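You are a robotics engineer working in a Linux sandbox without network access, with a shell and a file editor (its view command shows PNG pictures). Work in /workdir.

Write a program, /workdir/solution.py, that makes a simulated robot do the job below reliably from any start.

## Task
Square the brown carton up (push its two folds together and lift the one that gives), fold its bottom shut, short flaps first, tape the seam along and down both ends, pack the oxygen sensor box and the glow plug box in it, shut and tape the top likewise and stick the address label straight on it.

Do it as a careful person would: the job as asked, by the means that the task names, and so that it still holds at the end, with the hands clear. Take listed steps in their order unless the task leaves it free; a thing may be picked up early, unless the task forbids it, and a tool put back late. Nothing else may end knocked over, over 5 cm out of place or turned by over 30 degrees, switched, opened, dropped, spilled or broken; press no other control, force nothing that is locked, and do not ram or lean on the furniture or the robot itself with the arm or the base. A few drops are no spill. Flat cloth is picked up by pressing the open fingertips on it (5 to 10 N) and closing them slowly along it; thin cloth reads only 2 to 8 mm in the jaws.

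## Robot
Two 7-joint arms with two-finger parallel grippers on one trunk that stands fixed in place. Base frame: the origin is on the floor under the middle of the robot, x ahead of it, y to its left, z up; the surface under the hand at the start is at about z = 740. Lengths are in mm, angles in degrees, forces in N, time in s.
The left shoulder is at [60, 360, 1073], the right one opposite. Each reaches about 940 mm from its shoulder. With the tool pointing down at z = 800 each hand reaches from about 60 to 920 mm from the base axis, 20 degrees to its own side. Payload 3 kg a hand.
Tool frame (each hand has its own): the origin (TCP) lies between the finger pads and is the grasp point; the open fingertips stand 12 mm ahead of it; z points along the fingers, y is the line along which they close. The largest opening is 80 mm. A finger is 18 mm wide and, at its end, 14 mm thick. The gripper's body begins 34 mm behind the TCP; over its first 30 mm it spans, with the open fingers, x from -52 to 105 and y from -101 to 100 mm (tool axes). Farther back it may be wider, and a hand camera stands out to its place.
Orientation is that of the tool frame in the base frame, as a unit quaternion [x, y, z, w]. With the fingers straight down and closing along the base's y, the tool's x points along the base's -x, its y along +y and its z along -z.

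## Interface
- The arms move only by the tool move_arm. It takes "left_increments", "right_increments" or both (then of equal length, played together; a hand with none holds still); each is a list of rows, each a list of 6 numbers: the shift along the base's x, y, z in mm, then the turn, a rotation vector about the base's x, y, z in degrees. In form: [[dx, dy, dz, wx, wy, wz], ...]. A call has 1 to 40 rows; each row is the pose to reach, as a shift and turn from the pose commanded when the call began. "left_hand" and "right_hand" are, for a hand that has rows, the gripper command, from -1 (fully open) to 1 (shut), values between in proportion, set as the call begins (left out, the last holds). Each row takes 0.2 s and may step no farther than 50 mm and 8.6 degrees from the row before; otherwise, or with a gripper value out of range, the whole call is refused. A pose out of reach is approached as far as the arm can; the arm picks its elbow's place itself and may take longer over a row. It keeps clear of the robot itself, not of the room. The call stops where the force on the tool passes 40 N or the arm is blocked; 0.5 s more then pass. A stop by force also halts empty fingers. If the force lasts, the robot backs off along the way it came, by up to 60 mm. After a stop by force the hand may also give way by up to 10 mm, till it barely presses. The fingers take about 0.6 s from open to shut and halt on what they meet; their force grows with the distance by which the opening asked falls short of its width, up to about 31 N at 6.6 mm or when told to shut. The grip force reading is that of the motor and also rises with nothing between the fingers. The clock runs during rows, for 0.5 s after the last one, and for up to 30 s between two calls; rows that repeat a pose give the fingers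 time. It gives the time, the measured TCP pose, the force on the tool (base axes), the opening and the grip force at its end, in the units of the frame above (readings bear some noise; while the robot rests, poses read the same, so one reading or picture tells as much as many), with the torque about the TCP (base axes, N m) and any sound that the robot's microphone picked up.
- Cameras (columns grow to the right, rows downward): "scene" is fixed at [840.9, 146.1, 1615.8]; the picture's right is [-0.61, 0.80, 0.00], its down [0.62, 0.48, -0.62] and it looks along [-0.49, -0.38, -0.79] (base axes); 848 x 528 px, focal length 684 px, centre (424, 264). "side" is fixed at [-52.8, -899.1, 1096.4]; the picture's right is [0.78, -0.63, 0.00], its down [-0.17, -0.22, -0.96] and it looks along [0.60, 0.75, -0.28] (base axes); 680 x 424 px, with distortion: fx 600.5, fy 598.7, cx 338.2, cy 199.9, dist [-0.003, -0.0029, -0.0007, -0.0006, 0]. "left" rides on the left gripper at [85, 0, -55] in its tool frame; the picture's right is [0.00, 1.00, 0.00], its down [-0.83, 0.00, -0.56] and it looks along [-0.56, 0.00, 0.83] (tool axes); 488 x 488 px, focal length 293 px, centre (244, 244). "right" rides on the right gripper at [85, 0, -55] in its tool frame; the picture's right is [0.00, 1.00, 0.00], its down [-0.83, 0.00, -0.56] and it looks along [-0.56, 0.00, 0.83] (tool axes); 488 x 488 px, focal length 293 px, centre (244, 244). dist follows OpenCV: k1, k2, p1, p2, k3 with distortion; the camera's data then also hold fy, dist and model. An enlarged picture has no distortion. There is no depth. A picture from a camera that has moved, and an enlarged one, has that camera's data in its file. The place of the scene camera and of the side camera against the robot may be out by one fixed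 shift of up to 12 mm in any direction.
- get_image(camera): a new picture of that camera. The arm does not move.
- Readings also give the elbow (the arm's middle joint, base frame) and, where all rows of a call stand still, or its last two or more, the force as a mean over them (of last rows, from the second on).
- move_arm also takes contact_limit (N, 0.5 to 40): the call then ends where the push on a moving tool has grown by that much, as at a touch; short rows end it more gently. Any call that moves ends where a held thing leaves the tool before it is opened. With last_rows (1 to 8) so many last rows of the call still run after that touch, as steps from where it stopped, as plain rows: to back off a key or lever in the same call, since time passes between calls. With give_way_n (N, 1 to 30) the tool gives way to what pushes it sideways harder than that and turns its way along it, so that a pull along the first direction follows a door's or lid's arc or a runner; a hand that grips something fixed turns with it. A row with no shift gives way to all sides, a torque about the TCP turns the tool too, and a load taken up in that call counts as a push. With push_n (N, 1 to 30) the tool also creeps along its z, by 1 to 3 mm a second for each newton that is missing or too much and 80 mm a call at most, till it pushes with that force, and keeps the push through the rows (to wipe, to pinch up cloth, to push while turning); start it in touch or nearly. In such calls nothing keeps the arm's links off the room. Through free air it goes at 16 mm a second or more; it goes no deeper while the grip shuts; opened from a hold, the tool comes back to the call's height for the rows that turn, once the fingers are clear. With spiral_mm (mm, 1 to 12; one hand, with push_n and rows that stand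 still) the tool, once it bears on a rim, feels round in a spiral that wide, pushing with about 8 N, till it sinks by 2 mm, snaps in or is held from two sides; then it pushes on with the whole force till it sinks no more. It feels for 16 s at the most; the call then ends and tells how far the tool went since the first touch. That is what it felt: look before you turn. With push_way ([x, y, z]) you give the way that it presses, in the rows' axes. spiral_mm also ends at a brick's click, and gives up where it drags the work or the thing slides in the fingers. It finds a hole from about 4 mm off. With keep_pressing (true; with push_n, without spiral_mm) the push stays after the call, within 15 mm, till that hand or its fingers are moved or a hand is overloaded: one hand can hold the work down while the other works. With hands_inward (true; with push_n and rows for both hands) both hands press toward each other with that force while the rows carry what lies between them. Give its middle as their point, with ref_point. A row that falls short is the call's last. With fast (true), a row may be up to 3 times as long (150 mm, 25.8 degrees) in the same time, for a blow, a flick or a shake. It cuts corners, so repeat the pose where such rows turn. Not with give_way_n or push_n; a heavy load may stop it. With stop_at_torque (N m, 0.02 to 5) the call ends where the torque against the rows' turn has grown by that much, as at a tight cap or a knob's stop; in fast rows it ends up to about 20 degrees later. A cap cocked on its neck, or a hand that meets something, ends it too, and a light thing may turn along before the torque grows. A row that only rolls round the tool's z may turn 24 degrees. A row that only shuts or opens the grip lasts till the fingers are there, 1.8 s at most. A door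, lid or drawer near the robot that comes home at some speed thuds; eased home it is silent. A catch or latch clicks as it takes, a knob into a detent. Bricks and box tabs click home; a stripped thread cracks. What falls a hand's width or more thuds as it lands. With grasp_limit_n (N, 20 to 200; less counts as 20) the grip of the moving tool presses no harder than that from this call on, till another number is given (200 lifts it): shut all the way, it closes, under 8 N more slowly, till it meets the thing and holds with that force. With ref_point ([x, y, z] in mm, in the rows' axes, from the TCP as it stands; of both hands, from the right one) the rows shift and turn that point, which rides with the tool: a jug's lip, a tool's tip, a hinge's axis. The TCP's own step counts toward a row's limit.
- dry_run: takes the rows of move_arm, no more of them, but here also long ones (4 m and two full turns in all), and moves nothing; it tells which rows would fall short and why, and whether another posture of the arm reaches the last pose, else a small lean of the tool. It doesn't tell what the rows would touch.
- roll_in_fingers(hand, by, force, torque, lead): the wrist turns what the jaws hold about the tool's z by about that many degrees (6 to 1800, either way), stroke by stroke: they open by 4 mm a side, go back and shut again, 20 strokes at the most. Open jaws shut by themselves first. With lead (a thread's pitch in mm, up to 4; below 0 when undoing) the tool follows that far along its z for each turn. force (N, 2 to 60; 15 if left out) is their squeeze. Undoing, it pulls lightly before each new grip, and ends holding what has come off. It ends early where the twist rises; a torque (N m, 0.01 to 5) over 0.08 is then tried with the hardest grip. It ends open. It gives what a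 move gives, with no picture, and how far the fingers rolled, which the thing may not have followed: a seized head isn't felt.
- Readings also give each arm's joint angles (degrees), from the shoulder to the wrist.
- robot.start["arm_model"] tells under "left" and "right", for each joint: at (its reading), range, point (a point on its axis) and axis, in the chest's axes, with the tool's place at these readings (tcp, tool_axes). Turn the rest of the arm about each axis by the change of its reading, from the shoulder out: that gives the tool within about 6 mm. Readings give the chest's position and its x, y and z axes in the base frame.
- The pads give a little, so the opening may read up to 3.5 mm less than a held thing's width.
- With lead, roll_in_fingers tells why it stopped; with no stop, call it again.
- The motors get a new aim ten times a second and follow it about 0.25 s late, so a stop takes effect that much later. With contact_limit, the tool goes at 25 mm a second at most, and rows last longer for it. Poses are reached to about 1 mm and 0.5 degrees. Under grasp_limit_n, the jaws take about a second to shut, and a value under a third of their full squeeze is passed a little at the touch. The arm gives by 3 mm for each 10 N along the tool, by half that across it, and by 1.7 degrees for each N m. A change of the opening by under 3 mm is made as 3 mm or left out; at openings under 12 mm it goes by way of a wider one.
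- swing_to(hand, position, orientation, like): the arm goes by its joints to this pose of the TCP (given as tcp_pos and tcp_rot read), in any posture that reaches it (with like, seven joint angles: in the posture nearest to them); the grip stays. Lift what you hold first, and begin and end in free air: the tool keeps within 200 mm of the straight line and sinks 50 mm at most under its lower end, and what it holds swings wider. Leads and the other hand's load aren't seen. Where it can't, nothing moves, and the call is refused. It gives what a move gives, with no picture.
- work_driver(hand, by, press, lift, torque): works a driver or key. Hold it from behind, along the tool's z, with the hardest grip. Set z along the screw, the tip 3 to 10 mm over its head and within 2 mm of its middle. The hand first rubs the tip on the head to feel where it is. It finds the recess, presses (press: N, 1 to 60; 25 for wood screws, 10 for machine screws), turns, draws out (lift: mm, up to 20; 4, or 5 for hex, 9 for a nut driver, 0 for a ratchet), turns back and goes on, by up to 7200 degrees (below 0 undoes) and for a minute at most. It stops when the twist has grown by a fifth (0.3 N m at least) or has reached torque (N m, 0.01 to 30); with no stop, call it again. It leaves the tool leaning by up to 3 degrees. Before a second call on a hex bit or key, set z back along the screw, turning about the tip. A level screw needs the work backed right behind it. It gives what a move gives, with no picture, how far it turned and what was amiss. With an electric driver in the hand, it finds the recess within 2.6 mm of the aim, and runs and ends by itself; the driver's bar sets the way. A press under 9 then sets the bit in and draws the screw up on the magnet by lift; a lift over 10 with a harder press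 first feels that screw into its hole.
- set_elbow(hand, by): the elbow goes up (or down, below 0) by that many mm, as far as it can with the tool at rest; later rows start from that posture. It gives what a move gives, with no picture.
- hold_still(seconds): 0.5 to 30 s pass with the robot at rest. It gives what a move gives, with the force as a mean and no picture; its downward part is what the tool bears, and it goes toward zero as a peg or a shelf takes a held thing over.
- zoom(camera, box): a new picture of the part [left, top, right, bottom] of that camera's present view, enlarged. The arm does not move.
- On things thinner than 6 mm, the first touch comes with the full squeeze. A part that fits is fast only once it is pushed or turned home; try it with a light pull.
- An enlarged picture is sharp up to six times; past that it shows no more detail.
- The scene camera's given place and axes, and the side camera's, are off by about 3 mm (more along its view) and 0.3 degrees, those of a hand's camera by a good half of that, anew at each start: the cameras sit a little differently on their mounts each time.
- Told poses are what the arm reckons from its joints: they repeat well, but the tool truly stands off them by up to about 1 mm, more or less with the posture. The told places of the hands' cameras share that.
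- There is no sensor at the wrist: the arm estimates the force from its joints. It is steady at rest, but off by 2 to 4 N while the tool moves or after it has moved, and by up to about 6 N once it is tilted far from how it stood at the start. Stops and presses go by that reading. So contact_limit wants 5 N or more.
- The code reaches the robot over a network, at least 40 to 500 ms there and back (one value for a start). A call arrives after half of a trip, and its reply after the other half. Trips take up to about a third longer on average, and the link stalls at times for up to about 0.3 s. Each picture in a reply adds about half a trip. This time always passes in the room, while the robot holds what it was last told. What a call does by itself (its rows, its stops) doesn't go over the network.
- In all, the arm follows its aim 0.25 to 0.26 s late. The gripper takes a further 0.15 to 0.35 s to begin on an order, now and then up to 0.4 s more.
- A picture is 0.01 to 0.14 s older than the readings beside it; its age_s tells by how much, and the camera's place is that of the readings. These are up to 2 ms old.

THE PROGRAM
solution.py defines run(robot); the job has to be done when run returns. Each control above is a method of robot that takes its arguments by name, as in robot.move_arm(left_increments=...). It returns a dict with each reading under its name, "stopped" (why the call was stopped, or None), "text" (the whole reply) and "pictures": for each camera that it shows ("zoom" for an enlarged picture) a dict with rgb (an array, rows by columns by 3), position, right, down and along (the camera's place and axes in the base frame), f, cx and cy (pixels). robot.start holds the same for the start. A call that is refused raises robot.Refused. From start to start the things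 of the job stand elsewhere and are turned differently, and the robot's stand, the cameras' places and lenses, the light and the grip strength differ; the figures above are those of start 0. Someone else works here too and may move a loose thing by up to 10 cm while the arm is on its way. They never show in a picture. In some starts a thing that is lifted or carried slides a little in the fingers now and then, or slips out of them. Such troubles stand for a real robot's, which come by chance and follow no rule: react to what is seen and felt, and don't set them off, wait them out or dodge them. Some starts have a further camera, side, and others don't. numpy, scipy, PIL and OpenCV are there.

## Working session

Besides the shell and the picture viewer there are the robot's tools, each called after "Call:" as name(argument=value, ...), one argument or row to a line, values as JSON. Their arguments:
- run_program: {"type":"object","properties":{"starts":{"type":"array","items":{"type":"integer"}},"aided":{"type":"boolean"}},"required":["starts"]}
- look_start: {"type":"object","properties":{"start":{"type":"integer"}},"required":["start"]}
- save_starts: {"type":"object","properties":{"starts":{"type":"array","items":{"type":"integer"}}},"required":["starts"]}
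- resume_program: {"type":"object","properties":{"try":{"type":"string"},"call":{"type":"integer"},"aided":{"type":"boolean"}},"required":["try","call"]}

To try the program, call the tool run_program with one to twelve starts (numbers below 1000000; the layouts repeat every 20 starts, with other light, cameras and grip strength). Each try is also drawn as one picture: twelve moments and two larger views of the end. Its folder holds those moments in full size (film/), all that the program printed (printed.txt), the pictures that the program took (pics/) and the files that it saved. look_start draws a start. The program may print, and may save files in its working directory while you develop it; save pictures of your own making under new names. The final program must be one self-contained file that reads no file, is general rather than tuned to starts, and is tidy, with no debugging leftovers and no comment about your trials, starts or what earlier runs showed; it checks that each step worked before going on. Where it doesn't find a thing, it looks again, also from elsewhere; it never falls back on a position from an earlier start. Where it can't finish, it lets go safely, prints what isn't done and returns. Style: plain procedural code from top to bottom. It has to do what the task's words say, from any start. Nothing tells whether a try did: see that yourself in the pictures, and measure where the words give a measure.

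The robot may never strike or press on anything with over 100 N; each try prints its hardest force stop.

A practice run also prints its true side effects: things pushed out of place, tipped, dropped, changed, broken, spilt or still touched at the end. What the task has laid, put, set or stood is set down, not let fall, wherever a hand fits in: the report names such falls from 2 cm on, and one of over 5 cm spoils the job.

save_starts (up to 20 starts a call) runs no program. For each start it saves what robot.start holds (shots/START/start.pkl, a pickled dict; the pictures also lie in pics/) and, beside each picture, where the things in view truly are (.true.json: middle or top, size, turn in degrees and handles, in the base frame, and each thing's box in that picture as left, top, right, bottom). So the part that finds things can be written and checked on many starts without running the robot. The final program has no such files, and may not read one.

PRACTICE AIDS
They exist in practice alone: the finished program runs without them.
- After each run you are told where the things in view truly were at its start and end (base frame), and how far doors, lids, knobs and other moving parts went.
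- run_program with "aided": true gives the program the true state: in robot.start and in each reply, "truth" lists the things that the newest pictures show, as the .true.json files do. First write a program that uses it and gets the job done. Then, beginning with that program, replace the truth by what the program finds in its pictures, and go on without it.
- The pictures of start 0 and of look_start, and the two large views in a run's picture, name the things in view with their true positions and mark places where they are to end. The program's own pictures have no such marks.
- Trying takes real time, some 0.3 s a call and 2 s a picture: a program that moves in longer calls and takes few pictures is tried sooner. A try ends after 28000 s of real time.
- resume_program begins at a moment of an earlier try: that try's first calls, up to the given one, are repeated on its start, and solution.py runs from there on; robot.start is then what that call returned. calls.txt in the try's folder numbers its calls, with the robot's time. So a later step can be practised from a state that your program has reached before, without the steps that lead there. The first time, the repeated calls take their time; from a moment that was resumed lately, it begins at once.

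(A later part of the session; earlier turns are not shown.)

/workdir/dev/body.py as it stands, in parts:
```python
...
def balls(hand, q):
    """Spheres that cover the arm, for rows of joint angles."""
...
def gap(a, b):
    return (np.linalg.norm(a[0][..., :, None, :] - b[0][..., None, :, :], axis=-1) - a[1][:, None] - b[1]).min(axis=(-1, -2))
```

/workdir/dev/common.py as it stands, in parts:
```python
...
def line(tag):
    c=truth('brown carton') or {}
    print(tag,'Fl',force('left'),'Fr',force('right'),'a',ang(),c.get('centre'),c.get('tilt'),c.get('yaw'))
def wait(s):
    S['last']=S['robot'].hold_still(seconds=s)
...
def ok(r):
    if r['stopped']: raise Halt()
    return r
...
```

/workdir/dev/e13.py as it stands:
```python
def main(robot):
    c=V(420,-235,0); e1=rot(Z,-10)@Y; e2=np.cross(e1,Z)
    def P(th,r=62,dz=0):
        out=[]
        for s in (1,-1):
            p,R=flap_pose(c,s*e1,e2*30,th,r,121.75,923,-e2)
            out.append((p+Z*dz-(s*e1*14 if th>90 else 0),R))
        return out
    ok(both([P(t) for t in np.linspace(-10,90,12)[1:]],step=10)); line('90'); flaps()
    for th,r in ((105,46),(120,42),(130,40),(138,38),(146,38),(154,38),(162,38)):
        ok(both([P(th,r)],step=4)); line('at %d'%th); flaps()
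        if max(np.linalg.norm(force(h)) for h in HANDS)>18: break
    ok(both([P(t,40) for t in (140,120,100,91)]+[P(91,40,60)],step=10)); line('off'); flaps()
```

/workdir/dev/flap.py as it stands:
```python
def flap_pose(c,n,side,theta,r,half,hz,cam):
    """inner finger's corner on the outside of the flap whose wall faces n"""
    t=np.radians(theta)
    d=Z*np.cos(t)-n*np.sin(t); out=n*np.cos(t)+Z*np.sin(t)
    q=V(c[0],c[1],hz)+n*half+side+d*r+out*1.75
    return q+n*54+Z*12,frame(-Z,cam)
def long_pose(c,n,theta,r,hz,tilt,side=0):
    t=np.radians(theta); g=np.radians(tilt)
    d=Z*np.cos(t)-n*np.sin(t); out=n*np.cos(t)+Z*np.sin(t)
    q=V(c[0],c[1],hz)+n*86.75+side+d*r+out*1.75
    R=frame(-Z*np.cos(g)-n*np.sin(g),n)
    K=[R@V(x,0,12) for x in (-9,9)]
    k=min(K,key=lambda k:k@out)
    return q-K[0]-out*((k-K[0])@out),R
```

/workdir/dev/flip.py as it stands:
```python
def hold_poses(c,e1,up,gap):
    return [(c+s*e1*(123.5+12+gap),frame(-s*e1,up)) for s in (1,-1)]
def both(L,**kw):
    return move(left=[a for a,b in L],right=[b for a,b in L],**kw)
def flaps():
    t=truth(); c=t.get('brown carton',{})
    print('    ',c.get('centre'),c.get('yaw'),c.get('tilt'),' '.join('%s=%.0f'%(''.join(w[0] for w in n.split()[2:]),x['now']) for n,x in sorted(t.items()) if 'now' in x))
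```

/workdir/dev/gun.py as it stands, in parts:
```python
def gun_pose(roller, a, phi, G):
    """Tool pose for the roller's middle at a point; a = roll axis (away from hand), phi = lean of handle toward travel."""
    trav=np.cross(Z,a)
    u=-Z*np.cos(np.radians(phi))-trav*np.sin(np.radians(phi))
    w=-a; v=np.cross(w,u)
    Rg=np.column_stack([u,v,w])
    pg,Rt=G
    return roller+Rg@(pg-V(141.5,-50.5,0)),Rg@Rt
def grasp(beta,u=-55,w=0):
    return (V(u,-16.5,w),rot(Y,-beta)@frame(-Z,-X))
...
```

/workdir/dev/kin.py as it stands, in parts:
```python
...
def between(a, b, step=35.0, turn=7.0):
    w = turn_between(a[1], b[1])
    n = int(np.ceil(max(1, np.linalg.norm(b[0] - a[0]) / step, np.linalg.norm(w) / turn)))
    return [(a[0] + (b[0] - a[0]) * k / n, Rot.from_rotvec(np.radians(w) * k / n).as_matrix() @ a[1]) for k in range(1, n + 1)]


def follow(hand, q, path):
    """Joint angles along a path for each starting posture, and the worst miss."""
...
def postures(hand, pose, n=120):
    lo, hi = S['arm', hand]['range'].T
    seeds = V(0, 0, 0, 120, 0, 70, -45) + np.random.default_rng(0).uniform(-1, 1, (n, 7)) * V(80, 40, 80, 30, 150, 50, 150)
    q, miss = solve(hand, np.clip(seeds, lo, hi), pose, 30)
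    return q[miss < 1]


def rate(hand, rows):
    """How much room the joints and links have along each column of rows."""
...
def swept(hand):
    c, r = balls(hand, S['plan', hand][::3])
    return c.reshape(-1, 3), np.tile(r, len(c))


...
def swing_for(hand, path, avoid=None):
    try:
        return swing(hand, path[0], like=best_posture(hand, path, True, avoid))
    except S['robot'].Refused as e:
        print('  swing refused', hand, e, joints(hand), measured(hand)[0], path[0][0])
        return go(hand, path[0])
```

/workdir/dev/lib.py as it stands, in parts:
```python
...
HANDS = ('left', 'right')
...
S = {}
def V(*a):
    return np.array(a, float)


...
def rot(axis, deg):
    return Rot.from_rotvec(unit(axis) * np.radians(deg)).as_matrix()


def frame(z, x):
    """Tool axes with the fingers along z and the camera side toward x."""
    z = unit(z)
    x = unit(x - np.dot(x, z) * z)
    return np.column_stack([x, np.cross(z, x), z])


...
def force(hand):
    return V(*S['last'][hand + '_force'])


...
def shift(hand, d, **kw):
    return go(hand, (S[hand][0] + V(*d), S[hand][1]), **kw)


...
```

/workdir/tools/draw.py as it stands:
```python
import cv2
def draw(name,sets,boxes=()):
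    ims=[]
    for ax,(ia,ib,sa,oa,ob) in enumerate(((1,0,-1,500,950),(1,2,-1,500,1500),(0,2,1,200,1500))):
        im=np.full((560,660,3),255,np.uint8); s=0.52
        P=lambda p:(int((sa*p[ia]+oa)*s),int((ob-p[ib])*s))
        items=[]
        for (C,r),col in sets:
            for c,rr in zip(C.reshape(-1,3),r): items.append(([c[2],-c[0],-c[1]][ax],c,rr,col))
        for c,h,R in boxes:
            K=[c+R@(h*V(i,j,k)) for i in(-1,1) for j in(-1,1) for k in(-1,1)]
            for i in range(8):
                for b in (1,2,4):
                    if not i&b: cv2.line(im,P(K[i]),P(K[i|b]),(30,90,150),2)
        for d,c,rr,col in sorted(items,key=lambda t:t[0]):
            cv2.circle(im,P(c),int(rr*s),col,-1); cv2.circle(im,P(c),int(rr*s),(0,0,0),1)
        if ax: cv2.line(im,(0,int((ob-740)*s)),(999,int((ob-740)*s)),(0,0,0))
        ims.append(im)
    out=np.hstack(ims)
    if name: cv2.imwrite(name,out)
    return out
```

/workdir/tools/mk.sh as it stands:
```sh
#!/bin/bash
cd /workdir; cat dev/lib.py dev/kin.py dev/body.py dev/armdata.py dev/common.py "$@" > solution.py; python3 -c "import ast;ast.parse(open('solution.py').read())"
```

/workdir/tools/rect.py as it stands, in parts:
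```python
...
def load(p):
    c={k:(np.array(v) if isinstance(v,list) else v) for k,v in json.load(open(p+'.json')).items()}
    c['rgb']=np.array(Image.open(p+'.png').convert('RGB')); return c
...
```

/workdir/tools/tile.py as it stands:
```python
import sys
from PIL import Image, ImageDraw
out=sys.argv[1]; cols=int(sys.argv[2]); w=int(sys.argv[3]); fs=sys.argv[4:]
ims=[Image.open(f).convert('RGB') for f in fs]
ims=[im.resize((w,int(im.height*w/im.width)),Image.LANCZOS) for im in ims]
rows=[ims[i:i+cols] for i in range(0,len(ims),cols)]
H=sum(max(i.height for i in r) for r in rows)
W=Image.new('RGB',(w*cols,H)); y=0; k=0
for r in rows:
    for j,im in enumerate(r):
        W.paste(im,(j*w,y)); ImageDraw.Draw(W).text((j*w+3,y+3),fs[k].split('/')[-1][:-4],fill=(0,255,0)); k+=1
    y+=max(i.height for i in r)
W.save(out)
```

Call:
resume_program(
  try="027_start4",
  call=39,
  aided=true,
)

```text
start 4: the program ran to its end; ended at 120 s after 9 calls; force stops 0; side effects: none; picture: runs/028_start4/film.png
truly, at the start (base frame, mm): brown carton middle [370.0, -165.0, 742.0], turned -90.0 degrees; oxygen sensor box middle [310.0, 40.0, 760.0], turned -2.0 degrees; brown carton inside top [325.0, -165.0, 828.0], turned -90.0 degrees; glow plug box middle [283.0, 150.0, 757.0], turned -118.0 degrees; address label middle [485.0, 90.0, 815.0], turned -90.0 degrees; brown carton back top flap middle [464.0, -335.0, 752.0], turned to 0.0 degrees (shut 90.0, open 0.0); leaflet middle [769.0, -250.0, 873.0], turned -90.0 degrees; brown carton back wall middle [370.0, -335.0, 752.0], turned to 178.0 degrees (shut 90.0, open 0.0); red tape gun middle [384.0, -586.0, 769.0], turned 10.0 degrees; brown carton front top flap middle [464.0, -165.0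, 742.0], turned to 0.0 degrees (shut 90.0, open 0.0); label feeder middle [511.0, 90.0, 777.0], turned -90.0 degrees; brown carton left top flap middle [460.0, -130.0, 749.0], turned to 0.0 degrees (shut 90.0, open 0.0); brown carton back bottom flap middle [276.0, -335.0, 752.0], turned to 0.0 degrees (shut 90.0, open 0.0); brown carton left wall middle [370.0, -130.0, 749.0], turned to 2.0 degrees (shut 90.0, open 0.0); brown carton front bottom flap middle [276.0, -165.0, 742.0], turned to 0.0 degrees (shut 90.0, open 0.0)
truly, at the end (base frame, mm): brown carton middle [335.0, -220.0, 876.0], turned -100.0 degrees; oxygen sensor box middle [310.0, 40.0, 760.0], turned -2.0 degrees; brown carton inside top [420.0, -235.0, 921.0], turned -100.0 degrees; glow plug box middle [283.0, 150.0, 757.0], turned -118.0 degrees; address label middle [485.0, 90.0, 815.0], turned -90.0 degrees; brown carton left bottom flap middle [434.0, -158.0, 925.0], turned to 87.2 degrees (shut 90.0, open 0.0); brown carton right bottom flap middle [407.0, -313.0, 925.0], turned to 87.7 degrees (shut 90.0, open 0.0); brown carton left wall middle [441.0, -115.0, 876.0], turned to 89.7 degrees (shut 90.0, open 0.0); brown carton right wall middle [400.0, -355.0, 876.0], turned to 89.7 degrees (shut 90.0, open 0.0); brown carton back bottom flap middle [506.0, -250.0, 970.0], turned to 0.0 degrees (shut 90.0, open 0.0); brown carton front bottom flap middle [335.0, -220.0, 970.0], turned to 0.2 degrees (shut 90.0, open 0.0); brown carton back wall middle [506.0, -250.0, 876.0], turned to 90.3 degrees (shut 90.0, open 0.0); brown carton left top flap middle [441.0, -115.0, 787.0], turned to 0.0 degrees (shut 90.0, open 0.0); brown carton back top flap middle [505.0, -250.0, 783.0], turned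 to 0.5 degrees (shut 90.0, open 0.0); brown carton front top flap middle [335.0, -220.0, 783.0], turned to 0.9 degrees (shut 90.0, open 0.0); label feeder middle [511.0, 90.0, 777.0], turned -90.0 degrees
truly, parts that move: brown carton back top flap turns from 90 (shut) to 0 (open) degrees: 0 at the start, 0 to 0.5 on the way, 0.5 at the end; brown carton back wall turns from 90 (shut) to 0 (open) degrees: 178 at the start, 89.3 to 178 on the way, 90.3 at the end; brown carton front top flap turns from 90 (shut) to 0 (open) degrees: 0 at the start, 0 to 1.1 on the way, 0.9 at the end; brown carton left top flap turns from 90 (shut) to 0 (open) degrees: 0 at the start, 0 to 0 on the way, 0 at the end; brown carton back bottom flap turns from 90 (shut) to 0 (open) degrees: 0 at the start, 0 to 0 on the way, 0 at the end; brown carton left wall turns from 90 (shut) to 0 (open) degrees: 2 at the start, 2 to 90.7 on the way, 89.7 at the end; brown carton front bottom flap turns from 90 (shut) to 0 (open) degrees: 0 at the start, 0 to 0.2 on the way, 0.2 at the end; brown carton right wall turns from 90 (shut) to 0 (open) degrees: 90.3 at the start, 89.6 to 90.7 on the way, 89.7 at the end
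90 Fl [0.5 3.  5. ] Fr [-2.5 -2.6  5.1] a 89.8 [335.0, -220.0, 876.0] 90 -100.0
     [335.0, -220.0, 876.0] -100.0 90 bbf=0 btf=0 bw=90 fbf=0 ftf=1 lbf=88 ltf=0 lw=90 rbf=88 rtf=0 rw=90
at 105 Fl [ 0.3 -2.5  5.3] Fr [-1.2  3.7  6. ] a 89.7 [334.0, -220.0, 876.0] 90 -100.0
     [334.0, -220.0, 876.0] -100.0 90 bbf=0 btf=0 bw=90 fbf=0 ftf=1 lbf=101 ltf=0 lw=90 rbf=101 rtf=0 rw=90
at 120 Fl [-2.6 -4.   4.4] Fr [0.4 3.3 5.7] a 89.7 [334.0, -220.0, 876.0] 90 -100.0
     [334.0, -220.0, 876.0] -100.0 90 bbf=0 btf=0 bw=90 fbf=0 ftf=1 lbf=115 ltf=0 lw=90 rbf=116 rtf=0 rw=90
at 130 Fl [ 0.3 -5.5  2.6] Fr [0.2 5.7 2.7] a 89.7 [334.0, -220.0, 876.0] 90 -100.0
     [334.0, -220.0, 876.0] -100.0 90 bbf=0 btf=0 bw=90 fbf=0 ftf=1 lbf=126 ltf=0 lw=90 rbf=126 rtf=0 rw=90
at 138 Fl [-1.2 -5.4  2.1] Fr [0.2 5.8 1.8] a 89.8 [334.0, -220.0, 876.0] 90 -100.0
     [334.0, -220.0, 876.0] -100.0 90 bbf=0 btf=0 bw=90 fbf=0 ftf=1 lbf=134 ltf=0 lw=90 rbf=134 rtf=0 rw=90
at 146 Fl [-0.3 -6.1  1.5] Fr [0.3 6.2 1.8] a 89.8 [334.0, -221.0, 876.0] 90 -100.0
     [334.0, -221.0, 876.0] -100.0 90 bbf=0 btf=0 bw=90 fbf=0 ftf=1 lbf=142 ltf=0 lw=90 rbf=142 rtf=0 rw=90
at 154 Fl [-0.3 -4.5  2.3] Fr [0.1 6.5 0.7] a 89.6 [334.0, -220.0, 876.0] 90 -100.0
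     [334.0, -220.0, 876.0] -100.0 90 bbf=0 btf=0 bw=90 fbf=0 ftf=1 lbf=150 ltf=0 lw=90 rbf=151 rtf=0 rw=90
at 162 Fl [-1.1 -4.5  1.5] Fr [0.3 5.5 0.3] a 89.6 [334.0, -220.0, 877.0] 90 -100.0
     [334.0, -220.0, 877.0] -100.0 90 bbf=0 btf=0 bw=90 fbf=0 ftf=1 lbf=157 ltf=0 lw=90 rbf=159 rtf=0 rw=90
off Fl [1.2 1.2 0.5] Fr [-1.1  0.6  1.4] a 89.7 [335.0, -220.0, 876.0] 90 -100.0
     [335.0, -220.0, 876.0] -100.0 90 bbf=0 btf=0 bw=90 fbf=0 ftf=1 lbf=87 ltf=0 lw=90 rbf=88 rtf=0 rw=90
```

```bash
cd /workdir
tail -3 runs/028*/calls.txt; cat dev/gun.py; cat > dev/e14.py <<'E'
def main(robot):
    c=V(420,-235,0); e1=rot(Z,-10)@Y; e2=np.cross(e1,Z)
    ok(both([[(S[h][0]+Z*100,S[h][1]) for h in HANDS]]))
    P=lambda th,r=56,dz=0:[(lambda p:(p[0]+Z*dz,p[1]))(long_pose(c,s*e2,th,r,927,np.interp(th,[0,90],[10,30] if s>0 else [5,20]),-s*e1*25)) for s in (-1,1)]
    high=P(-15,dz=100)
    shift('right',(50,-100,30))
    swing_for('left',[high[0],P(-10)[0],P(90)[0]])
    swing_for('right',[high[1],P(-10)[1],P(90)[1]],swept('left'))
    ok(both([P(-10)],grip={'left':80,'right':80})); line('near')
    prev=-10
    for top in (30,60,80,90,94,98):
        ok(both([P(t) for t in np.linspace(prev,top,6)[1:]],step=10)); line('at %d'%top); flaps(); prev=top
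        if max(np.linalg.norm(force(h)) for h in HANDS)>18: break
    ok(both([P(t) for t in np.linspace(90,30,6)[1:]],step=10)); line('back'); flaps()
    ok(both([P(t) for t in np.linspace(30,92,6)[1:]],step=10)); line('again'); flaps()
    wait(30); line('waited')
    ok(both([P(t) for t in np.linspace(90,30,6)[1:]],step=10)); line('back'); flaps()
    ok(both([P(30,dz=120)])); flaps()
E
tools/mk.sh dev/flip.py dev/flap.py dev/gun.py dev/e14.py
```

```text
46 115.1 s move_arm
47 116.3 s move_arm
48 119.9 s move_arm
def gun_pose(roller, a, phi, G):
    """Tool pose for the roller's middle at a point; a = roll axis (away from hand), phi = lean of handle toward travel."""
    trav=np.cross(Z,a)
    u=-Z*np.cos(np.radians(phi))-trav*np.sin(np.radians(phi))
    w=-a; v=np.cross(w,u)
    Rg=np.column_stack([u,v,w])
    pg,Rt=G
    return roller+Rg@(pg-V(141.5,-50.5,0)),Rg@Rt
def grasp(beta,u=-55,w=0):
    return (V(u,-16.5,w),rot(Y,-beta)@frame(-Z,-X))
GUN_BALLS=np.array([(u,-16.5,0,16) for u in range(-140,-20,25)]+[(36+26*np.cos(a),9+26*np.sin(a),0,33) for a in np.arange(6)*np.pi/3]+[(105,-35,-10,24),(141.5,-50.5,14,13),(141.5,-50.5,-14,13)],float)
def gun_balls(pose,G):
    Rg=pose[1]@G[1].T
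    return pose[0]+(GUN_BALLS[:,:3]-G[0])@Rg.T,GUN_BALLS[:,3]
```

Call:
resume_program(
  try="028_start4",
  call=48,
  aided=true,
)

```text
start 4: the program ran to its end; ended at 184 s after 16 calls; force stops 0; side effects: none; picture: runs/029_start4/film.png
truly, at the start (base frame, mm): brown carton middle [370.0, -165.0, 742.0], turned -90.0 degrees; oxygen sensor box middle [310.0, 40.0, 760.0], turned -2.0 degrees; brown carton inside top [325.0, -165.0, 828.0], turned -90.0 degrees; glow plug box middle [283.0, 150.0, 757.0], turned -118.0 degrees; address label middle [485.0, 90.0, 815.0], turned -90.0 degrees; brown carton back top flap middle [464.0, -335.0, 752.0], turned to 0.0 degrees (shut 90.0, open 0.0); leaflet middle [769.0, -250.0, 873.0], turned -90.0 degrees; brown carton back wall middle [370.0, -335.0, 752.0], turned to 178.0 degrees (shut 90.0, open 0.0); red tape gun middle [384.0, -586.0, 769.0], turned 10.0 degrees; brown carton front top flap middle [464.0, -165.0, 742.0], turned to 0.0 degrees (shut 90.0, open 0.0); label feeder middle [511.0, 90.0, 777.0], turned -90.0 degrees; brown carton left top flap middle [460.0, -130.0, 749.0], turned to 0.0 degrees (shut 90.0, open 0.0); brown carton back bottom flap middle [276.0, -335.0, 752.0], turned to 0.0 degrees (shut 90.0, open 0.0); brown carton left wall middle [370.0, -130.0, 749.0], turned to 2.0 degrees (shut 90.0, open 0.0); brown carton front bottom flap middle [276.0, -165.0, 742.0], turned to 0.0 degrees (shut 90.0, open 0.0)
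truly, at the end (base frame, mm): brown carton middle [335.0, -217.0, 876.0], turned -101.0 degrees; oxygen sensor box middle [310.0, 40.0, 760.0], turned -2.0 degrees; glow plug box middle [283.0, 150.0, 757.0], turned -118.0 degrees; address label middle [485.0, 90.0, 815.0], turned -90.0 degrees; brown carton front bottom flap middle [369.0, -223.0, 954.0], turned to 51.7 degrees (shut 90.0, open 0.0); brown carton back bottom flap middle [472.0, -245.0, 954.0], turned to 52.4 degrees (shut 90.0, open 0.0); brown carton right bottom flap middle [407.0, -311.0, 925.0], turned to 88.1 degrees (shut 90.0, open 0.0); brown carton left bottom flap middle [434.0, -157.0, 925.0], turned to 88.1 degrees (shut 90.0, open 0.0); brown carton back wall middle [506.0, -251.0, 876.0], turned to 90.9 degrees (shut 90.0, open 0.0); brown carton right wall middle [398.0, -354.0, 876.0], turned to 89.1 degrees (shut 90.0, open 0.0); brown carton left wall middle [443.0, -114.0, 876.0], turned to 89.1 degrees (shut 90.0, open 0.0); brown carton back top flap middle [505.0, -251.0, 783.0], turned to 0.4 degrees (shut 90.0, open 0.0); brown carton front top flap middle [336.0, -217.0, 783.0], turned to 1.4 degrees (shut 90.0, open 0.0); brown carton right top flap middle [398.0, -354.0, 787.0], turned to 0.0 degrees (shut 90.0, open 0.0); brown carton left top flap middle [443.0, -114.0, 787.0], turned to 0.0 degrees (shut 90.0, open 0.0); leaflet middle [769.0, -250.0, 873.0], turned -90.0 degrees
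truly, parts that move: brown carton back top flap turns from 90 (shut) to 0 (open) degrees: 0 at the start, 0 to 1 on the way, 0.4 at the end; brown carton back wall turns from 90 (shut) to 0 (open) degrees: 178 at the start, 89.8 to 178 on the way, 90.9 at the end; brown carton front top flap turns from 90 (shut) to 0 (open) degrees: 0 at the start, 0 to 1.4 on the way, 1.4 at the end; brown carton left top flap turns from 90 (shut) to 0 (open) degrees: 0 at the start, 0 to 0 on the way, 0 at the end; brown carton back bottom flap turns from 90 (shut) to 0 (open) degrees: 0 at the start, 0 to 90.3 on the way, 52.4 at the end; brown carton left wall turns from 90 (shut) to 0 (open) degrees: 2 at the start, 2 to 90.2 on the way, 89.1 at the end; brown carton front bottom flap turns from 90 (shut) to 0 (open) degrees: 0 at the start, 0 to 90.3 on the way, 51.7 at the end; brown carton right bottom flap turns from 90 (shut) to 0 (open) degrees: 0 at the start, 0 to 159 on the way, 88.1 at the end
    left score 12.9 miss 0.0 room 0 [ 29.  10.  39. 106. -12.  64.  63.] -> [ 37.  24.  27. 112. -42.  41.  82.]
    right score 9.7 miss 0.0 room 41 [  86.  -26.  -69.  122.  -20.   78. -143.] -> [ 108.  -25.  -97.  132.  -13.   74. -147.]
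near Fl [1.8 0.3 2. ] Fr [-1.5  0.9  1.2] a 89.7 [335.0, -220.0, 876.0] 90 -100.0
at 30 Fl [-4.9  1.7  4.4] Fr [ 5.  -1.   4.9] a 90.0 [335.0, -219.0, 876.0] 90 -100.0
     [335.0, -219.0, 876.0] -100.0 90 bbf=27 btf=0 bw=90 fbf=27 ftf=1 lbf=87 ltf=0 lw=90 rbf=88 rtf=0 rw=90
at 60 Fl [-5.   1.4  6.8] Fr [2.3 0.8 6.5] a 89.8 [336.0, -219.0, 876.0] 90 -100.0
     [336.0, -219.0, 876.0] -100.0 90 bbf=58 btf=1 bw=90 fbf=57 ftf=0 lbf=88 ltf=0 lw=90 rbf=88 rtf=0 rw=90
at 80 Fl [-4.4  1.6  7.7] Fr [ 2.  -1.2  9.9] a 89.9 [336.0, -219.0, 876.0] 90 -101.0
     [336.0, -219.0, 876.0] -101.0 90 bbf=76 btf=1 bw=90 fbf=74 ftf=1 lbf=89 ltf=0 lw=90 rbf=89 rtf=0 rw=90
at 90 Fl [-4.9  3.5  8.1] Fr [ 2.6 -3.4  9.5] a 89.9 [335.0, -219.0, 876.0] 90 -101.0
     [335.0, -219.0, 876.0] -101.0 90 bbf=86 btf=1 bw=90 fbf=85 ftf=1 lbf=90 ltf=0 lw=90 rbf=90 rtf=0 rw=90
at 94 Fl [-5.5  3.   8.4] Fr [ 3.6 -1.3 10.1] a 89.9 [335.0, -219.0, 876.0] 90 -101.0
     [335.0, -219.0, 876.0] -101.0 90 bbf=89 btf=1 bw=90 fbf=89 ftf=1 lbf=90 ltf=0 lw=90 rbf=90 rtf=0 rw=90
at 98 Fl [-4.9  4.1 13.1] Fr [ 2.6 -1.9 20.6] a 89.9 [335.0, -219.0, 876.0] 90 -101.0
     [335.0, -219.0, 876.0] -101.0 90 bbf=90 btf=1 bw=90 fbf=90 ftf=1 lbf=90 ltf=0 lw=90 rbf=90 rtf=0 rw=90
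back Fl [0.6 1.  0.7] Fr [-4.7 -0.2  3. ] a 89.3 [336.0, -218.0, 876.0] 90 -101.0
     [336.0, -218.0, 876.0] -101.0 90 bbf=50 btf=1 bw=91 fbf=50 ftf=1 lbf=88 ltf=0 lw=89 rbf=88 rtf=0 rw=89
again Fl [-1.9  0.7  8. ] Fr [-0.4 -1.3  8.3] a 89.3 [336.0, -217.0, 876.0] 90 -101.0
     [336.0, -217.0, 876.0] -101.0 90 bbf=89 btf=0 bw=91 fbf=89 ftf=1 lbf=90 ltf=0 lw=89 rbf=90 rtf=0 rw=89
waited Fl [-1.1  1.1  7.6] Fr [ 0.  -0.3  7.7] a 89.3 [335.0, -217.0, 876.0] 90 -101.0
back Fl [ 1.1 -0.3  0.2] Fr [-3.9  1.2  1.7] a 89.1 [335.0, -217.0, 876.0] 90 -101.0
     [335.0, -217.0, 876.0] -101.0 90 bbf=52 btf=0 bw=91 fbf=52 ftf=1 lbf=88 ltf=0 lw=89 rbf=88 rtf=0 rw=89
     [335.0, -217.0, 876.0] -101.0 90 bbf=52 btf=0 bw=91 fbf=52 ftf=1 lbf=88 ltf=0 lw=89 rbf=88 rtf=0 rw=89
```

```bash
cd /workdir
tail -2 runs/029*/calls.txt; cat out/o2.py; cat out/o3.py; cat dev/off.py; cat dev/body.py; ls out | head -80
```

```text
63 181.8 s move_arm
64 183.6 s move_arm
MODS=['flip','gun']; exec(open('/workdir/dev/off.py').read())
from multiprocessing import Pool
def grasp(camnose,beta):
    R=frame(-Z,X if camnose else -X)
    return (V(-55,-16.5,0),rot(Y,-beta)@R)
def tape_path(c,az,top,G):
    a=rot(Z,az)@X; t=np.cross(Z,a); o=V(c[0],c[1],top)
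    return [gun_pose(o+t*s+Z*h,a,phi,G) for s,h,phi in ((-160,-50,0),(-135,-50,0),(-135,12,0),(0,12,10),(135,12,50),(135,-55,55),(160,-55,50))]
def job(k):
    c,az,cn,beta=k; out=[]
    for top in (930,848):
        path=tape_path(c,az,top,grasp(cn,beta)); q=postures('right',path[0],80)
        if not len(q): out.append(-99); continue
        rows,miss=follow('right',q,path); sc=rate('right',rows)-5*np.maximum(miss-2,0); out.append(sc.max())
    return min(out)
import os
if __name__=='__main__':
  azs=list(range(-120,181,20))
  with Pool(os.cpu_count()) as P:
    print(os.cpu_count(),azs)
    for c in ((420,-250),(520,-250),(520,-350),(450,-150)):
        for cn,beta in ((0,0),(1,0),(1,25),(0,25)):
            r=P.map(job,[(c,az,cn,beta) for az in azs])
            print(c,cn,beta,' '.join('%4d'%max(v,-99) for v in r),flush=True)
MODS=['flip','gun','body']; exec(open('/workdir/dev/off.py').read()); exec(open('/workdir/tools/draw.py').read())
def tape_path(c,az,top,G):
    a=rot(Z,az)@X; t=np.cross(Z,a); o=V(c[0],c[1],top)
    return [gun_pose(o+t*s+Z*h,a,phi,G) for s,h,phi in ((-160,-50,0),(-135,-50,0),(-135,12,0),(0,12,10),(135,12,50),(135,-55,55),(160,-55,50))]
c=(479,-250); az=15; ims=[]
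print(rot(Y,-25)@frame(-Z,-X))
for beta in (25,30):
  G=grasp(beta)
  for top in (930,848):
    path=tape_path(c,az,top,G); q=best_posture('right',path,True)
    rows,miss=follow('right',q[None],path); print(rows[::4,0].round())
    if beta==25 and top==930:
      t=rot(Z,az)@Y; L=(V(*c,top+12)+t*70,frame(-Z-0.3*t,t)); ql=best_posture('left',[L],True)
      for k in (0,len(rows)//3,-3):
        p,R,_,_=arm_at('right',rows[k])
        ims.append(draw(None,[(balls('right',rows[k]),(200,200,255)),(balls('left',ql[None]),(255,220,200)),(gun_balls((p[0],R[0]),G),(0,120,255))],[(V(*c,(top+740)/2),V(88,123,(top-740)/2),rot(Z,az))]))
cv2.imwrite('out/t.png',np.vstack(ims))
import sys
for f in ['lib','kin','body','armdata','common']+MODS: exec(open('/workdir/dev/%s.py'%f).read())
load_arms(ARM)


# Spheres (x, y, z, radius) that cover the hand, in its tool frame.
HAND_BALLS = np.array([(0, y, z, 26) for y in (-78, -40, 0, 40, 78) for z in (-55, -82)] +
                      [(-38, 0, -56, 18), (-38, 0, -72, 18), (100, 0, -66, 22), (65, 0, -80, 14), (0, 0, -135, 48),
                       (15, 68, -132, 27), (15, -68, -132, 27), (0, 0, -195, 52), (0, 0, -235, 54)], float)


def balls(hand, q):
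    """Spheres that cover the arm, for rows of joint angles."""
    p, R, P, A = arm_at(hand, q)
    ahead = A[:, 4] * np.sign(np.sum(A[:, 4] * (P[:, 4] - P[:, 3]), axis=1, keepdims=True))
    links = [(P[:, 0] - Z * d, 75) for d in (0, 100, 200)] + [(P[:, 0] + (P[:, 2] - P[:, 0]) * t, 62) for t in (0.35, 0.6, 0.85)]
    links += [(P[:, k] + A[:, k] * s, 62) for k, r in ((1, 70), (3, 55)) for s in (-r, r)]
    links += [(P[:, 4] - ahead * d + A[:, 5] * s, r) for d, s, r in ((310, 0, 60), (230, 0, 60), (175, 50, 48), (120, 82, 32), (65, 90, 34), (0, 70, 58), (0, 0, 58))]
    centres = np.concatenate([np.stack([c for c, r in links], axis=1), p[:, None] + HAND_BALLS[:, :3] @ R.transpose(0, 2, 1)], axis=1)
    return centres, np.r_[[r for c, r in links], HAND_BALLS[:, 3]]


def gap(a, b):
    return (np.linalg.norm(a[0][..., :, None, :] - b[0][..., None, :, :], axis=-1) - a[1][:, None] - b[1]).min(axis=(-1, -2))
layouts.png
o1.py
o2.py
o3.py
scenes0.png
scenes1.png
t.png
t2.png
```

```bash
cd /workdir; ls runs/*/v*.png | tr '\n' ' '; cat tools/draw.py; cat dev/e5.py | head -50
```

```text
runs/004_start0/v01_whole.png runs/004_start0/v02_nose.png runs/004_start0/v03_nose_l.png runs/004_start0/v04_nose_r.png runs/004_start0/v05_whole_r.png runs/004_start0/v06_handle.png runs/005_start4/v01_down.png runs/005_start4/v02_a10.png runs/005_start4/v03_a25.png runs/005_start4/v04_a45.png runs/005_start4/v05_a65.png runs/005_start4/v06_rel.png runs/005_start4/v07_rel.png runs/006_start4/v01_down.png runs/006_start4/v02_push.png runs/006_start4/v03_push.png runs/006_start4/v04_push.png runs/006_start4/v05_push.png runs/007_start4/v01_a.png runs/007_start4/v02_a.png runs/007_start4/v03_rel.png runs/008_start4/v01_side.png runs/008_start4/v02_front.png runs/008_start4/v03_tips.png runs/008_start4/v04_open.png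 runs/009_start4/v01_a.png runs/009_start4/v02_rel.png runs/011_start4/v01_a.png runs/011_start4/v02_rel.png runs/012_start4/v01_a.png runs/012_start4/v02_rel.png runs/013_start3/v01_lift.png runs/013_start3/v02_up.png runs/013_start3/v03_up.png runs/014_start3/v01_0.png runs/014_start3/v02_1.png runs/014_start3/v03_2.png runs/014_start3/v04_3.png runs/014_start3/v05_4.png runs/014_start3/v06_5.png runs/015_start4/v01_turned.png runs/015_start4/v02_up.png runs/018_start4/v01_s.png runs/018_start4/v02_r.png runs/023_start4/v01_short.png import cv2
def draw(name,sets,boxes=()):
    ims=[]
    for ax,(ia,ib,sa,oa,ob) in enumerate(((1,0,-1,500,950),(1,2,-1,500,1500),(0,2,1,200,1500))):
        im=np.full((560,660,3),255,np.uint8); s=0.52
        P=lambda p:(int((sa*p[ia]+oa)*s),int((ob-p[ib])*s))
        items=[]
        for (C,r),col in sets:
            for c,rr in zip(C.reshape(-1,3),r): items.append(([c[2],-c[0],-c[1]][ax],c,rr,col))
        for c,h,R in boxes:
            K=[c+R@(h*V(i,j,k)) for i in(-1,1) for j in(-1,1) for k in(-1,1)]
            for i in range(8):
                for b in (1,2,4):
                    if not i&b: cv2.line(im,P(K[i]),P(K[i|b]),(30,90,150),2)
        for d,c,rr,col in sorted(items,key=lambda t:t[0]):
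            cv2.circle(im,P(c),int(rr*s),col,-1); cv2.circle(im,P(c),int(rr*s),(0,0,0),1)
        if ax: cv2.line(im,(0,int((ob-740)*s)),(999,int((ob-740)*s)),(0,0,0))
        ims.append(im)
    out=np.hstack(ims)
    if name: cv2.imwrite(name,out)
    return out
def run(robot):
    begin(robot)
    g=V(484,-586,769); Rg=rot(Z,10)
    G=(V(-55,-16.5,0),frame(-Z,-X))
    p=g+Rg@G[0]; R=Rg@G[1]
    wait(1); report('0')
    go('right',(p+100*Z,R),opening=60); wait(1); report('above',['right'])
    go('right',(p,R),step=15)
    jaws('right',0); wait(1); report('grip',['right']); print(S['last']['right_gripper_force'])
    go('right',(p+60*Z,R),step=10); wait(1); report('lift',['right']); print(S['last']['right_wrist_torque'],truth('red tape gun'))
    snap('scene','lift',at=p+V(60,0,50),size=350); print(truth('red tape gun'))
    go('right',(p+V(50,100,250),R),step=20)
    P=gun_pose(V(570,-330,850),Y,20,G)
    go('right',(P[0],rot(Z,-90)@G[1]),P); wait(1); report('up',['right']); print(S['last']['right_joint angles'])
    snap('scene','up',at=V(550,-330,900),size=450); print(truth('red tape gun'))
    go('left',view_pose(V(520,-330,820),V(0,-1,-0.3),-Z,330)); report('l')
    snap('left','up')
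```

```bash
cd /workdir; python3 tools/tile.py out/t.png 3 520 runs/004_start0/v01_whole.png runs/004_start0/v02_nose.png runs/004_start0/v03_nose_l.png runs/004_start0/v04_nose_r.png runs/014_start3/v02_1.png runs/014_start3/v04_3.png
```

```text
(no output)
```

View /workdir/out/t.png

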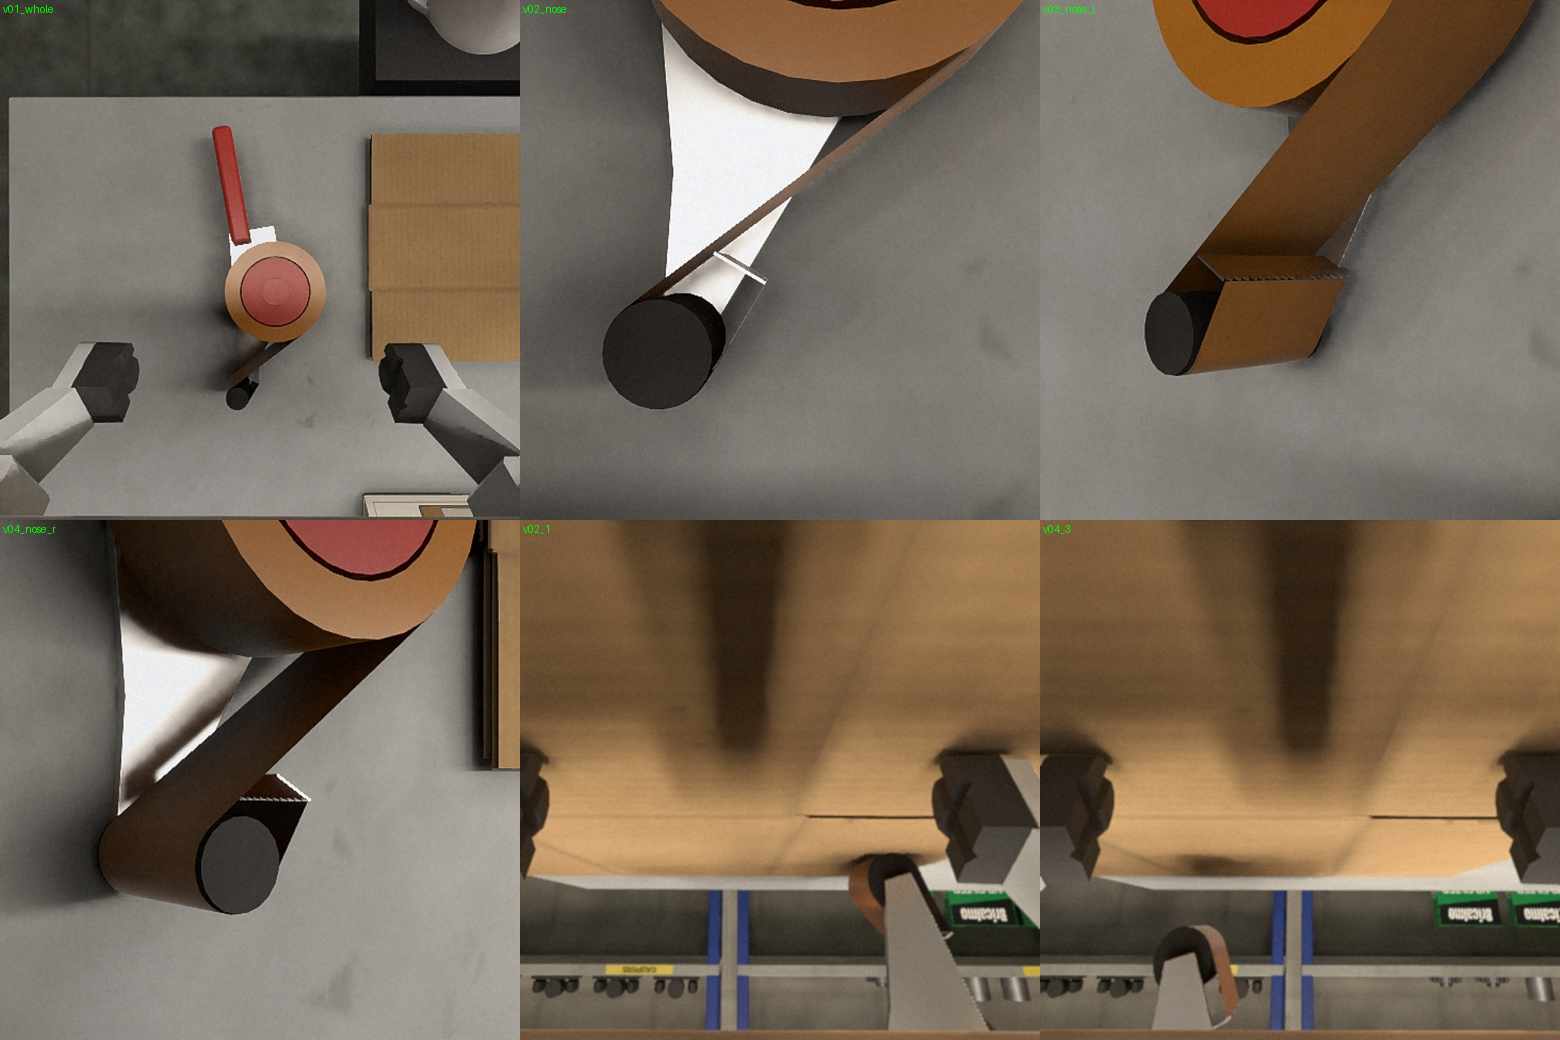

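```bash
cd /workdir; cat > out/o4.py <<'E'
MODS=['flip','gun']; exec(open('/workdir/dev/off.py').read())
from multiprocessing import Pool
def tape_path(c,az,top,G,keys):
    a=rot(Z,az)@X; t=np.cross(Z,a); o=V(c[0],c[1],top)
    return [gun_pose(o+t*s+Z*h,a,phi,G) for s,h,phi in keys]
K1=((-160,-50,0),(-135,-50,0),(-135,12,0),(-30,12,0))
K2=((135,12,50),(135,-55,55),(160,-55,50))
def job(k):
    c,az,beta=k; out=[]; G=grasp(beta,-60,3)
    for top in (930,848):
        path=tape_path(c,az,top,G,K1+K2); q=postures('right',path[0],80)
        if not len(q): return (-99,-99)
        rows,miss=follow('right',q,path); sc=rate('right',rows)-5*np.maximum(miss-2,0)
        n1=1+sum(len(between(a,b)) for a,b in zip(path[:3],path[1:4]))
        t=np.cross(Z,rot(Z,az)@X); best=(-99,-99); bs=-1e9
        for cam in (t,):
            ql=postures('left',(V(*c,top+12)+t*100,frame(-Z,cam)),40)
            if not len(ql): continue
            sl=rate('left',ql[None]); ql=ql[sl>-10][:12]
            for i in np.argsort(-sc)[:10]:
                if not len(ql): continue
                cr,rr=balls('right',rows[:n1:2,i]); B=(cr.reshape(-1,3),np.tile(rr,len(cr)))
                g=gap(balls('left',ql),B).max()
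                s=sc[i]+min(g-30,0)/2
                if s>bs: bs=s; best=(sc[i],g)
        out.append((bs,best))
    return min(out)[1]
if __name__=='__main__':
  azs=list(range(0,181,15))
  with Pool(2) as P:
    print(' '*16,' '.join('%8d'%a for a in azs))
    for c in ((420,-230),(420,-120),(520,-200),(520,-80)):
        for beta in (0,25):
            r=P.map(job,[(c,az,beta) for az in azs])
            print('%16s'%((c,beta),),' '.join('%4d/%3d'%(max(v[0],-99),max(v[1],-99)) for v in r),flush=True)
E
time python3 out/o4.py
```

```text
                        0       15       30       45       60       75       90      105      120      135      150      165      180
((420, -230), 0)  -99/-99  -99/ 49  -99/-33  -99/-65  -99/ 25  -99/-42  -99/-64  -71/ 47    4/ 48   10/ 18   10/  4  -99/-99    7/-57
((420, -230), 25)  -40/ 21  -16/ 44  -27/ 21  -99/ 21  -99/ 21  -99/ 44  -99/ 21  -99/ 44   -4/ 44   12/ 21   12/ 21  -99/-99   11/-55
((420, -120), 0)  -99/-99  -99/-99  -99/ 26  -99/-13  -99/  6  -99/ 32  -99/ 25  -99/-54   -7/ 48    8/ 25    8/ -5    7/-21    3/-45
((420, -120), 25)  -10/ 21  -11/ 44  -14/ 21  -17/ 21  -32/ 44  -99/ 44  -99/ 21  -99/ 44  -99/-18   -1/ 21   10/ 21    9/ 44    8/-46
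((520, -200), 0)  -99/-99  -99/ 48  -99/ 25  -99/ 25  -99/ 25  -99/  7  -99/-22   -5/ 43    5/ 13    3/-32    0/-81  -99/-99  -99/-99
((520, -200), 25)   -7/ 21  -13/ 44   -6/ 21  -16/ 21  -99/ 21  -99/ 44  -99/ 21  -99/ 22   -1/ 44    6/  0    5/-17  -99/-99  -99/-99
 ((520, -80), 0)   -9/ 25  -99/-99  -99/ 25  -99/ 25  -99/ 25  -70/ 48  -99/ 25  -92/ 48    0/ 39  -14/ -2  -99/-99  -99/-99  -99/-99
((520, -80), 25)    0/ 21  -13/ 21   -8/ 21   -2/ 21  -22/ 21  -99/-18  -99/ 21  -99/ 44  -12/ 44   -2/  4  -99/-99  -99/-99  -99/-99
real	0m8.082s
user	0m13.831s
sys	0m1.084s
```

```bash
cd /workdir; cat tools/layouts.py; python3 - <<'E'
import sys; sys.path.insert(0,'tools')
import json,glob
for n in range(20):
    T={}
    for f in sorted(glob.glob('shots/%d/pics/*.true.json'%n)):
        d=json.load(open(f)); d=d if isinstance(d,list) else d.get('things',d)
        for x in d: T[x['name']]=x
    s='%2d '%n
    for k in ('brown carton','red tape gun','leaflet','label feeder','oxygen sensor box','glow plug box'):
        x=T.get(k); s+='%s(%4d,%4d,%4d) '%(k.split()[-1][:3] if 'box' not in k else k[:3],*x['centre'][:2],x['yaw']) if x else ' -- '
    print(s, T['brown carton']['size'],T['brown carton']['centre'][2], len(glob.glob('shots/%d/pics/*side.png'%n)))
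E
```

```text
import json,glob,numpy as np,cv2
def layout(n):
    t={}
    for f in sorted(glob.glob('/workdir/shots/%d/pics/*.true.json'%n)):
        d=json.load(open(f))
        for x in (d if isinstance(d,list) else d.get('things',d)): t[x['name']]=x
    return t
if __name__=='__main__':
    ims=[]
    for n in range(20):
        t=layout(n); im=np.full((400,480,3),255,np.uint8); s=0.33
        P=lambda x,y:(int(200-y*s),int(390-x*s))
        def rect(c,a,b,yaw,col):
            u=np.array([np.cos(np.radians(yaw)),np.sin(np.radians(yaw))]); v=np.array([-u[1],u[0]])
            pts=[P(*(np.array(c[:2])+u*i*a/2+v*j*b/2)) for i,j in((1,1),(1,-1),(-1,-1),(-1,1))]
            cv2.polylines(im,[np.array(pts)],True,col,2)
        for x in range(0,1200,100): cv2.line(im,P(x,700),P(x,-900),(230,230,230))
        for y in range(-900,700,100): cv2.line(im,P(0,y),P(1200,y),(230,230,230) if y else (150,150,150))
        for y in (360,-360): cv2.circle(im,P(60,y),int(80*s),(0,0,0),1)
        row=[n]
        for k,col in (('oxygen sensor box',(255,0,0)),('glow plug box',(0,128,255)),('label feeder',(50,50,50)),('red tape gun',(0,0,255)),('leaflet',(0,160,0))):
            if k in t: rect(t[k]['centre'],t[k]['size'][0],t[k]['size'][1],t[k]['yaw'],col); row.append((k[:3],[int(v) for v in t[k]['centre'][:2]],int(t[k]['yaw'])))
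        c=t.get('brown carton')
        if c:
            y=np.radians(c['yaw']); m=np.array(c['centre'][:2])+85*np.array([np.cos(y),np.sin(y)]); rect(m,410,272,c['yaw'],(30,90,150)); row.append(('car',[int(v) for v in m],int(c['yaw'])))
        print(*row)
        cv2.putText(im,str(n),(5,20),0,0.7,(0,0,0),2); cv2.rectangle(im,(0,0),(479,399),(0,0,0)); ims.append(im)
    cv2.imwrite('/workdir/out/layouts.png',np.vstack([np.hstack(ims[i:i+4]) for i in range(0,20,4)]))
 0 car( 370,-215, -90) gun( 384,-636,  10) lea( 769,-300, -90) fee( 511,  40, -90) oxy( 353, -21, 133) glo( 326, 179,-155)  [240.0, 101.0, 4.0] 742.0 1
 1 car( 440,-226, -86)  --  -- fee( 613,  49, -65) oxy( 401,  19, 117) glo( 454, 201,  45)  [240.0, 101.0, 4.0] 742.0 1
 2 car( 369,-219, -80)  --  -- fee( 568, -49, -74) oxy( 352,  -4,  86) glo( 427, 153, -64)  [240.0, 101.0, 4.0] 742.0 1Traceback (most recent call last):
  File "<stdin>", line 11, in <module>
KeyError: 'brown carton'
```

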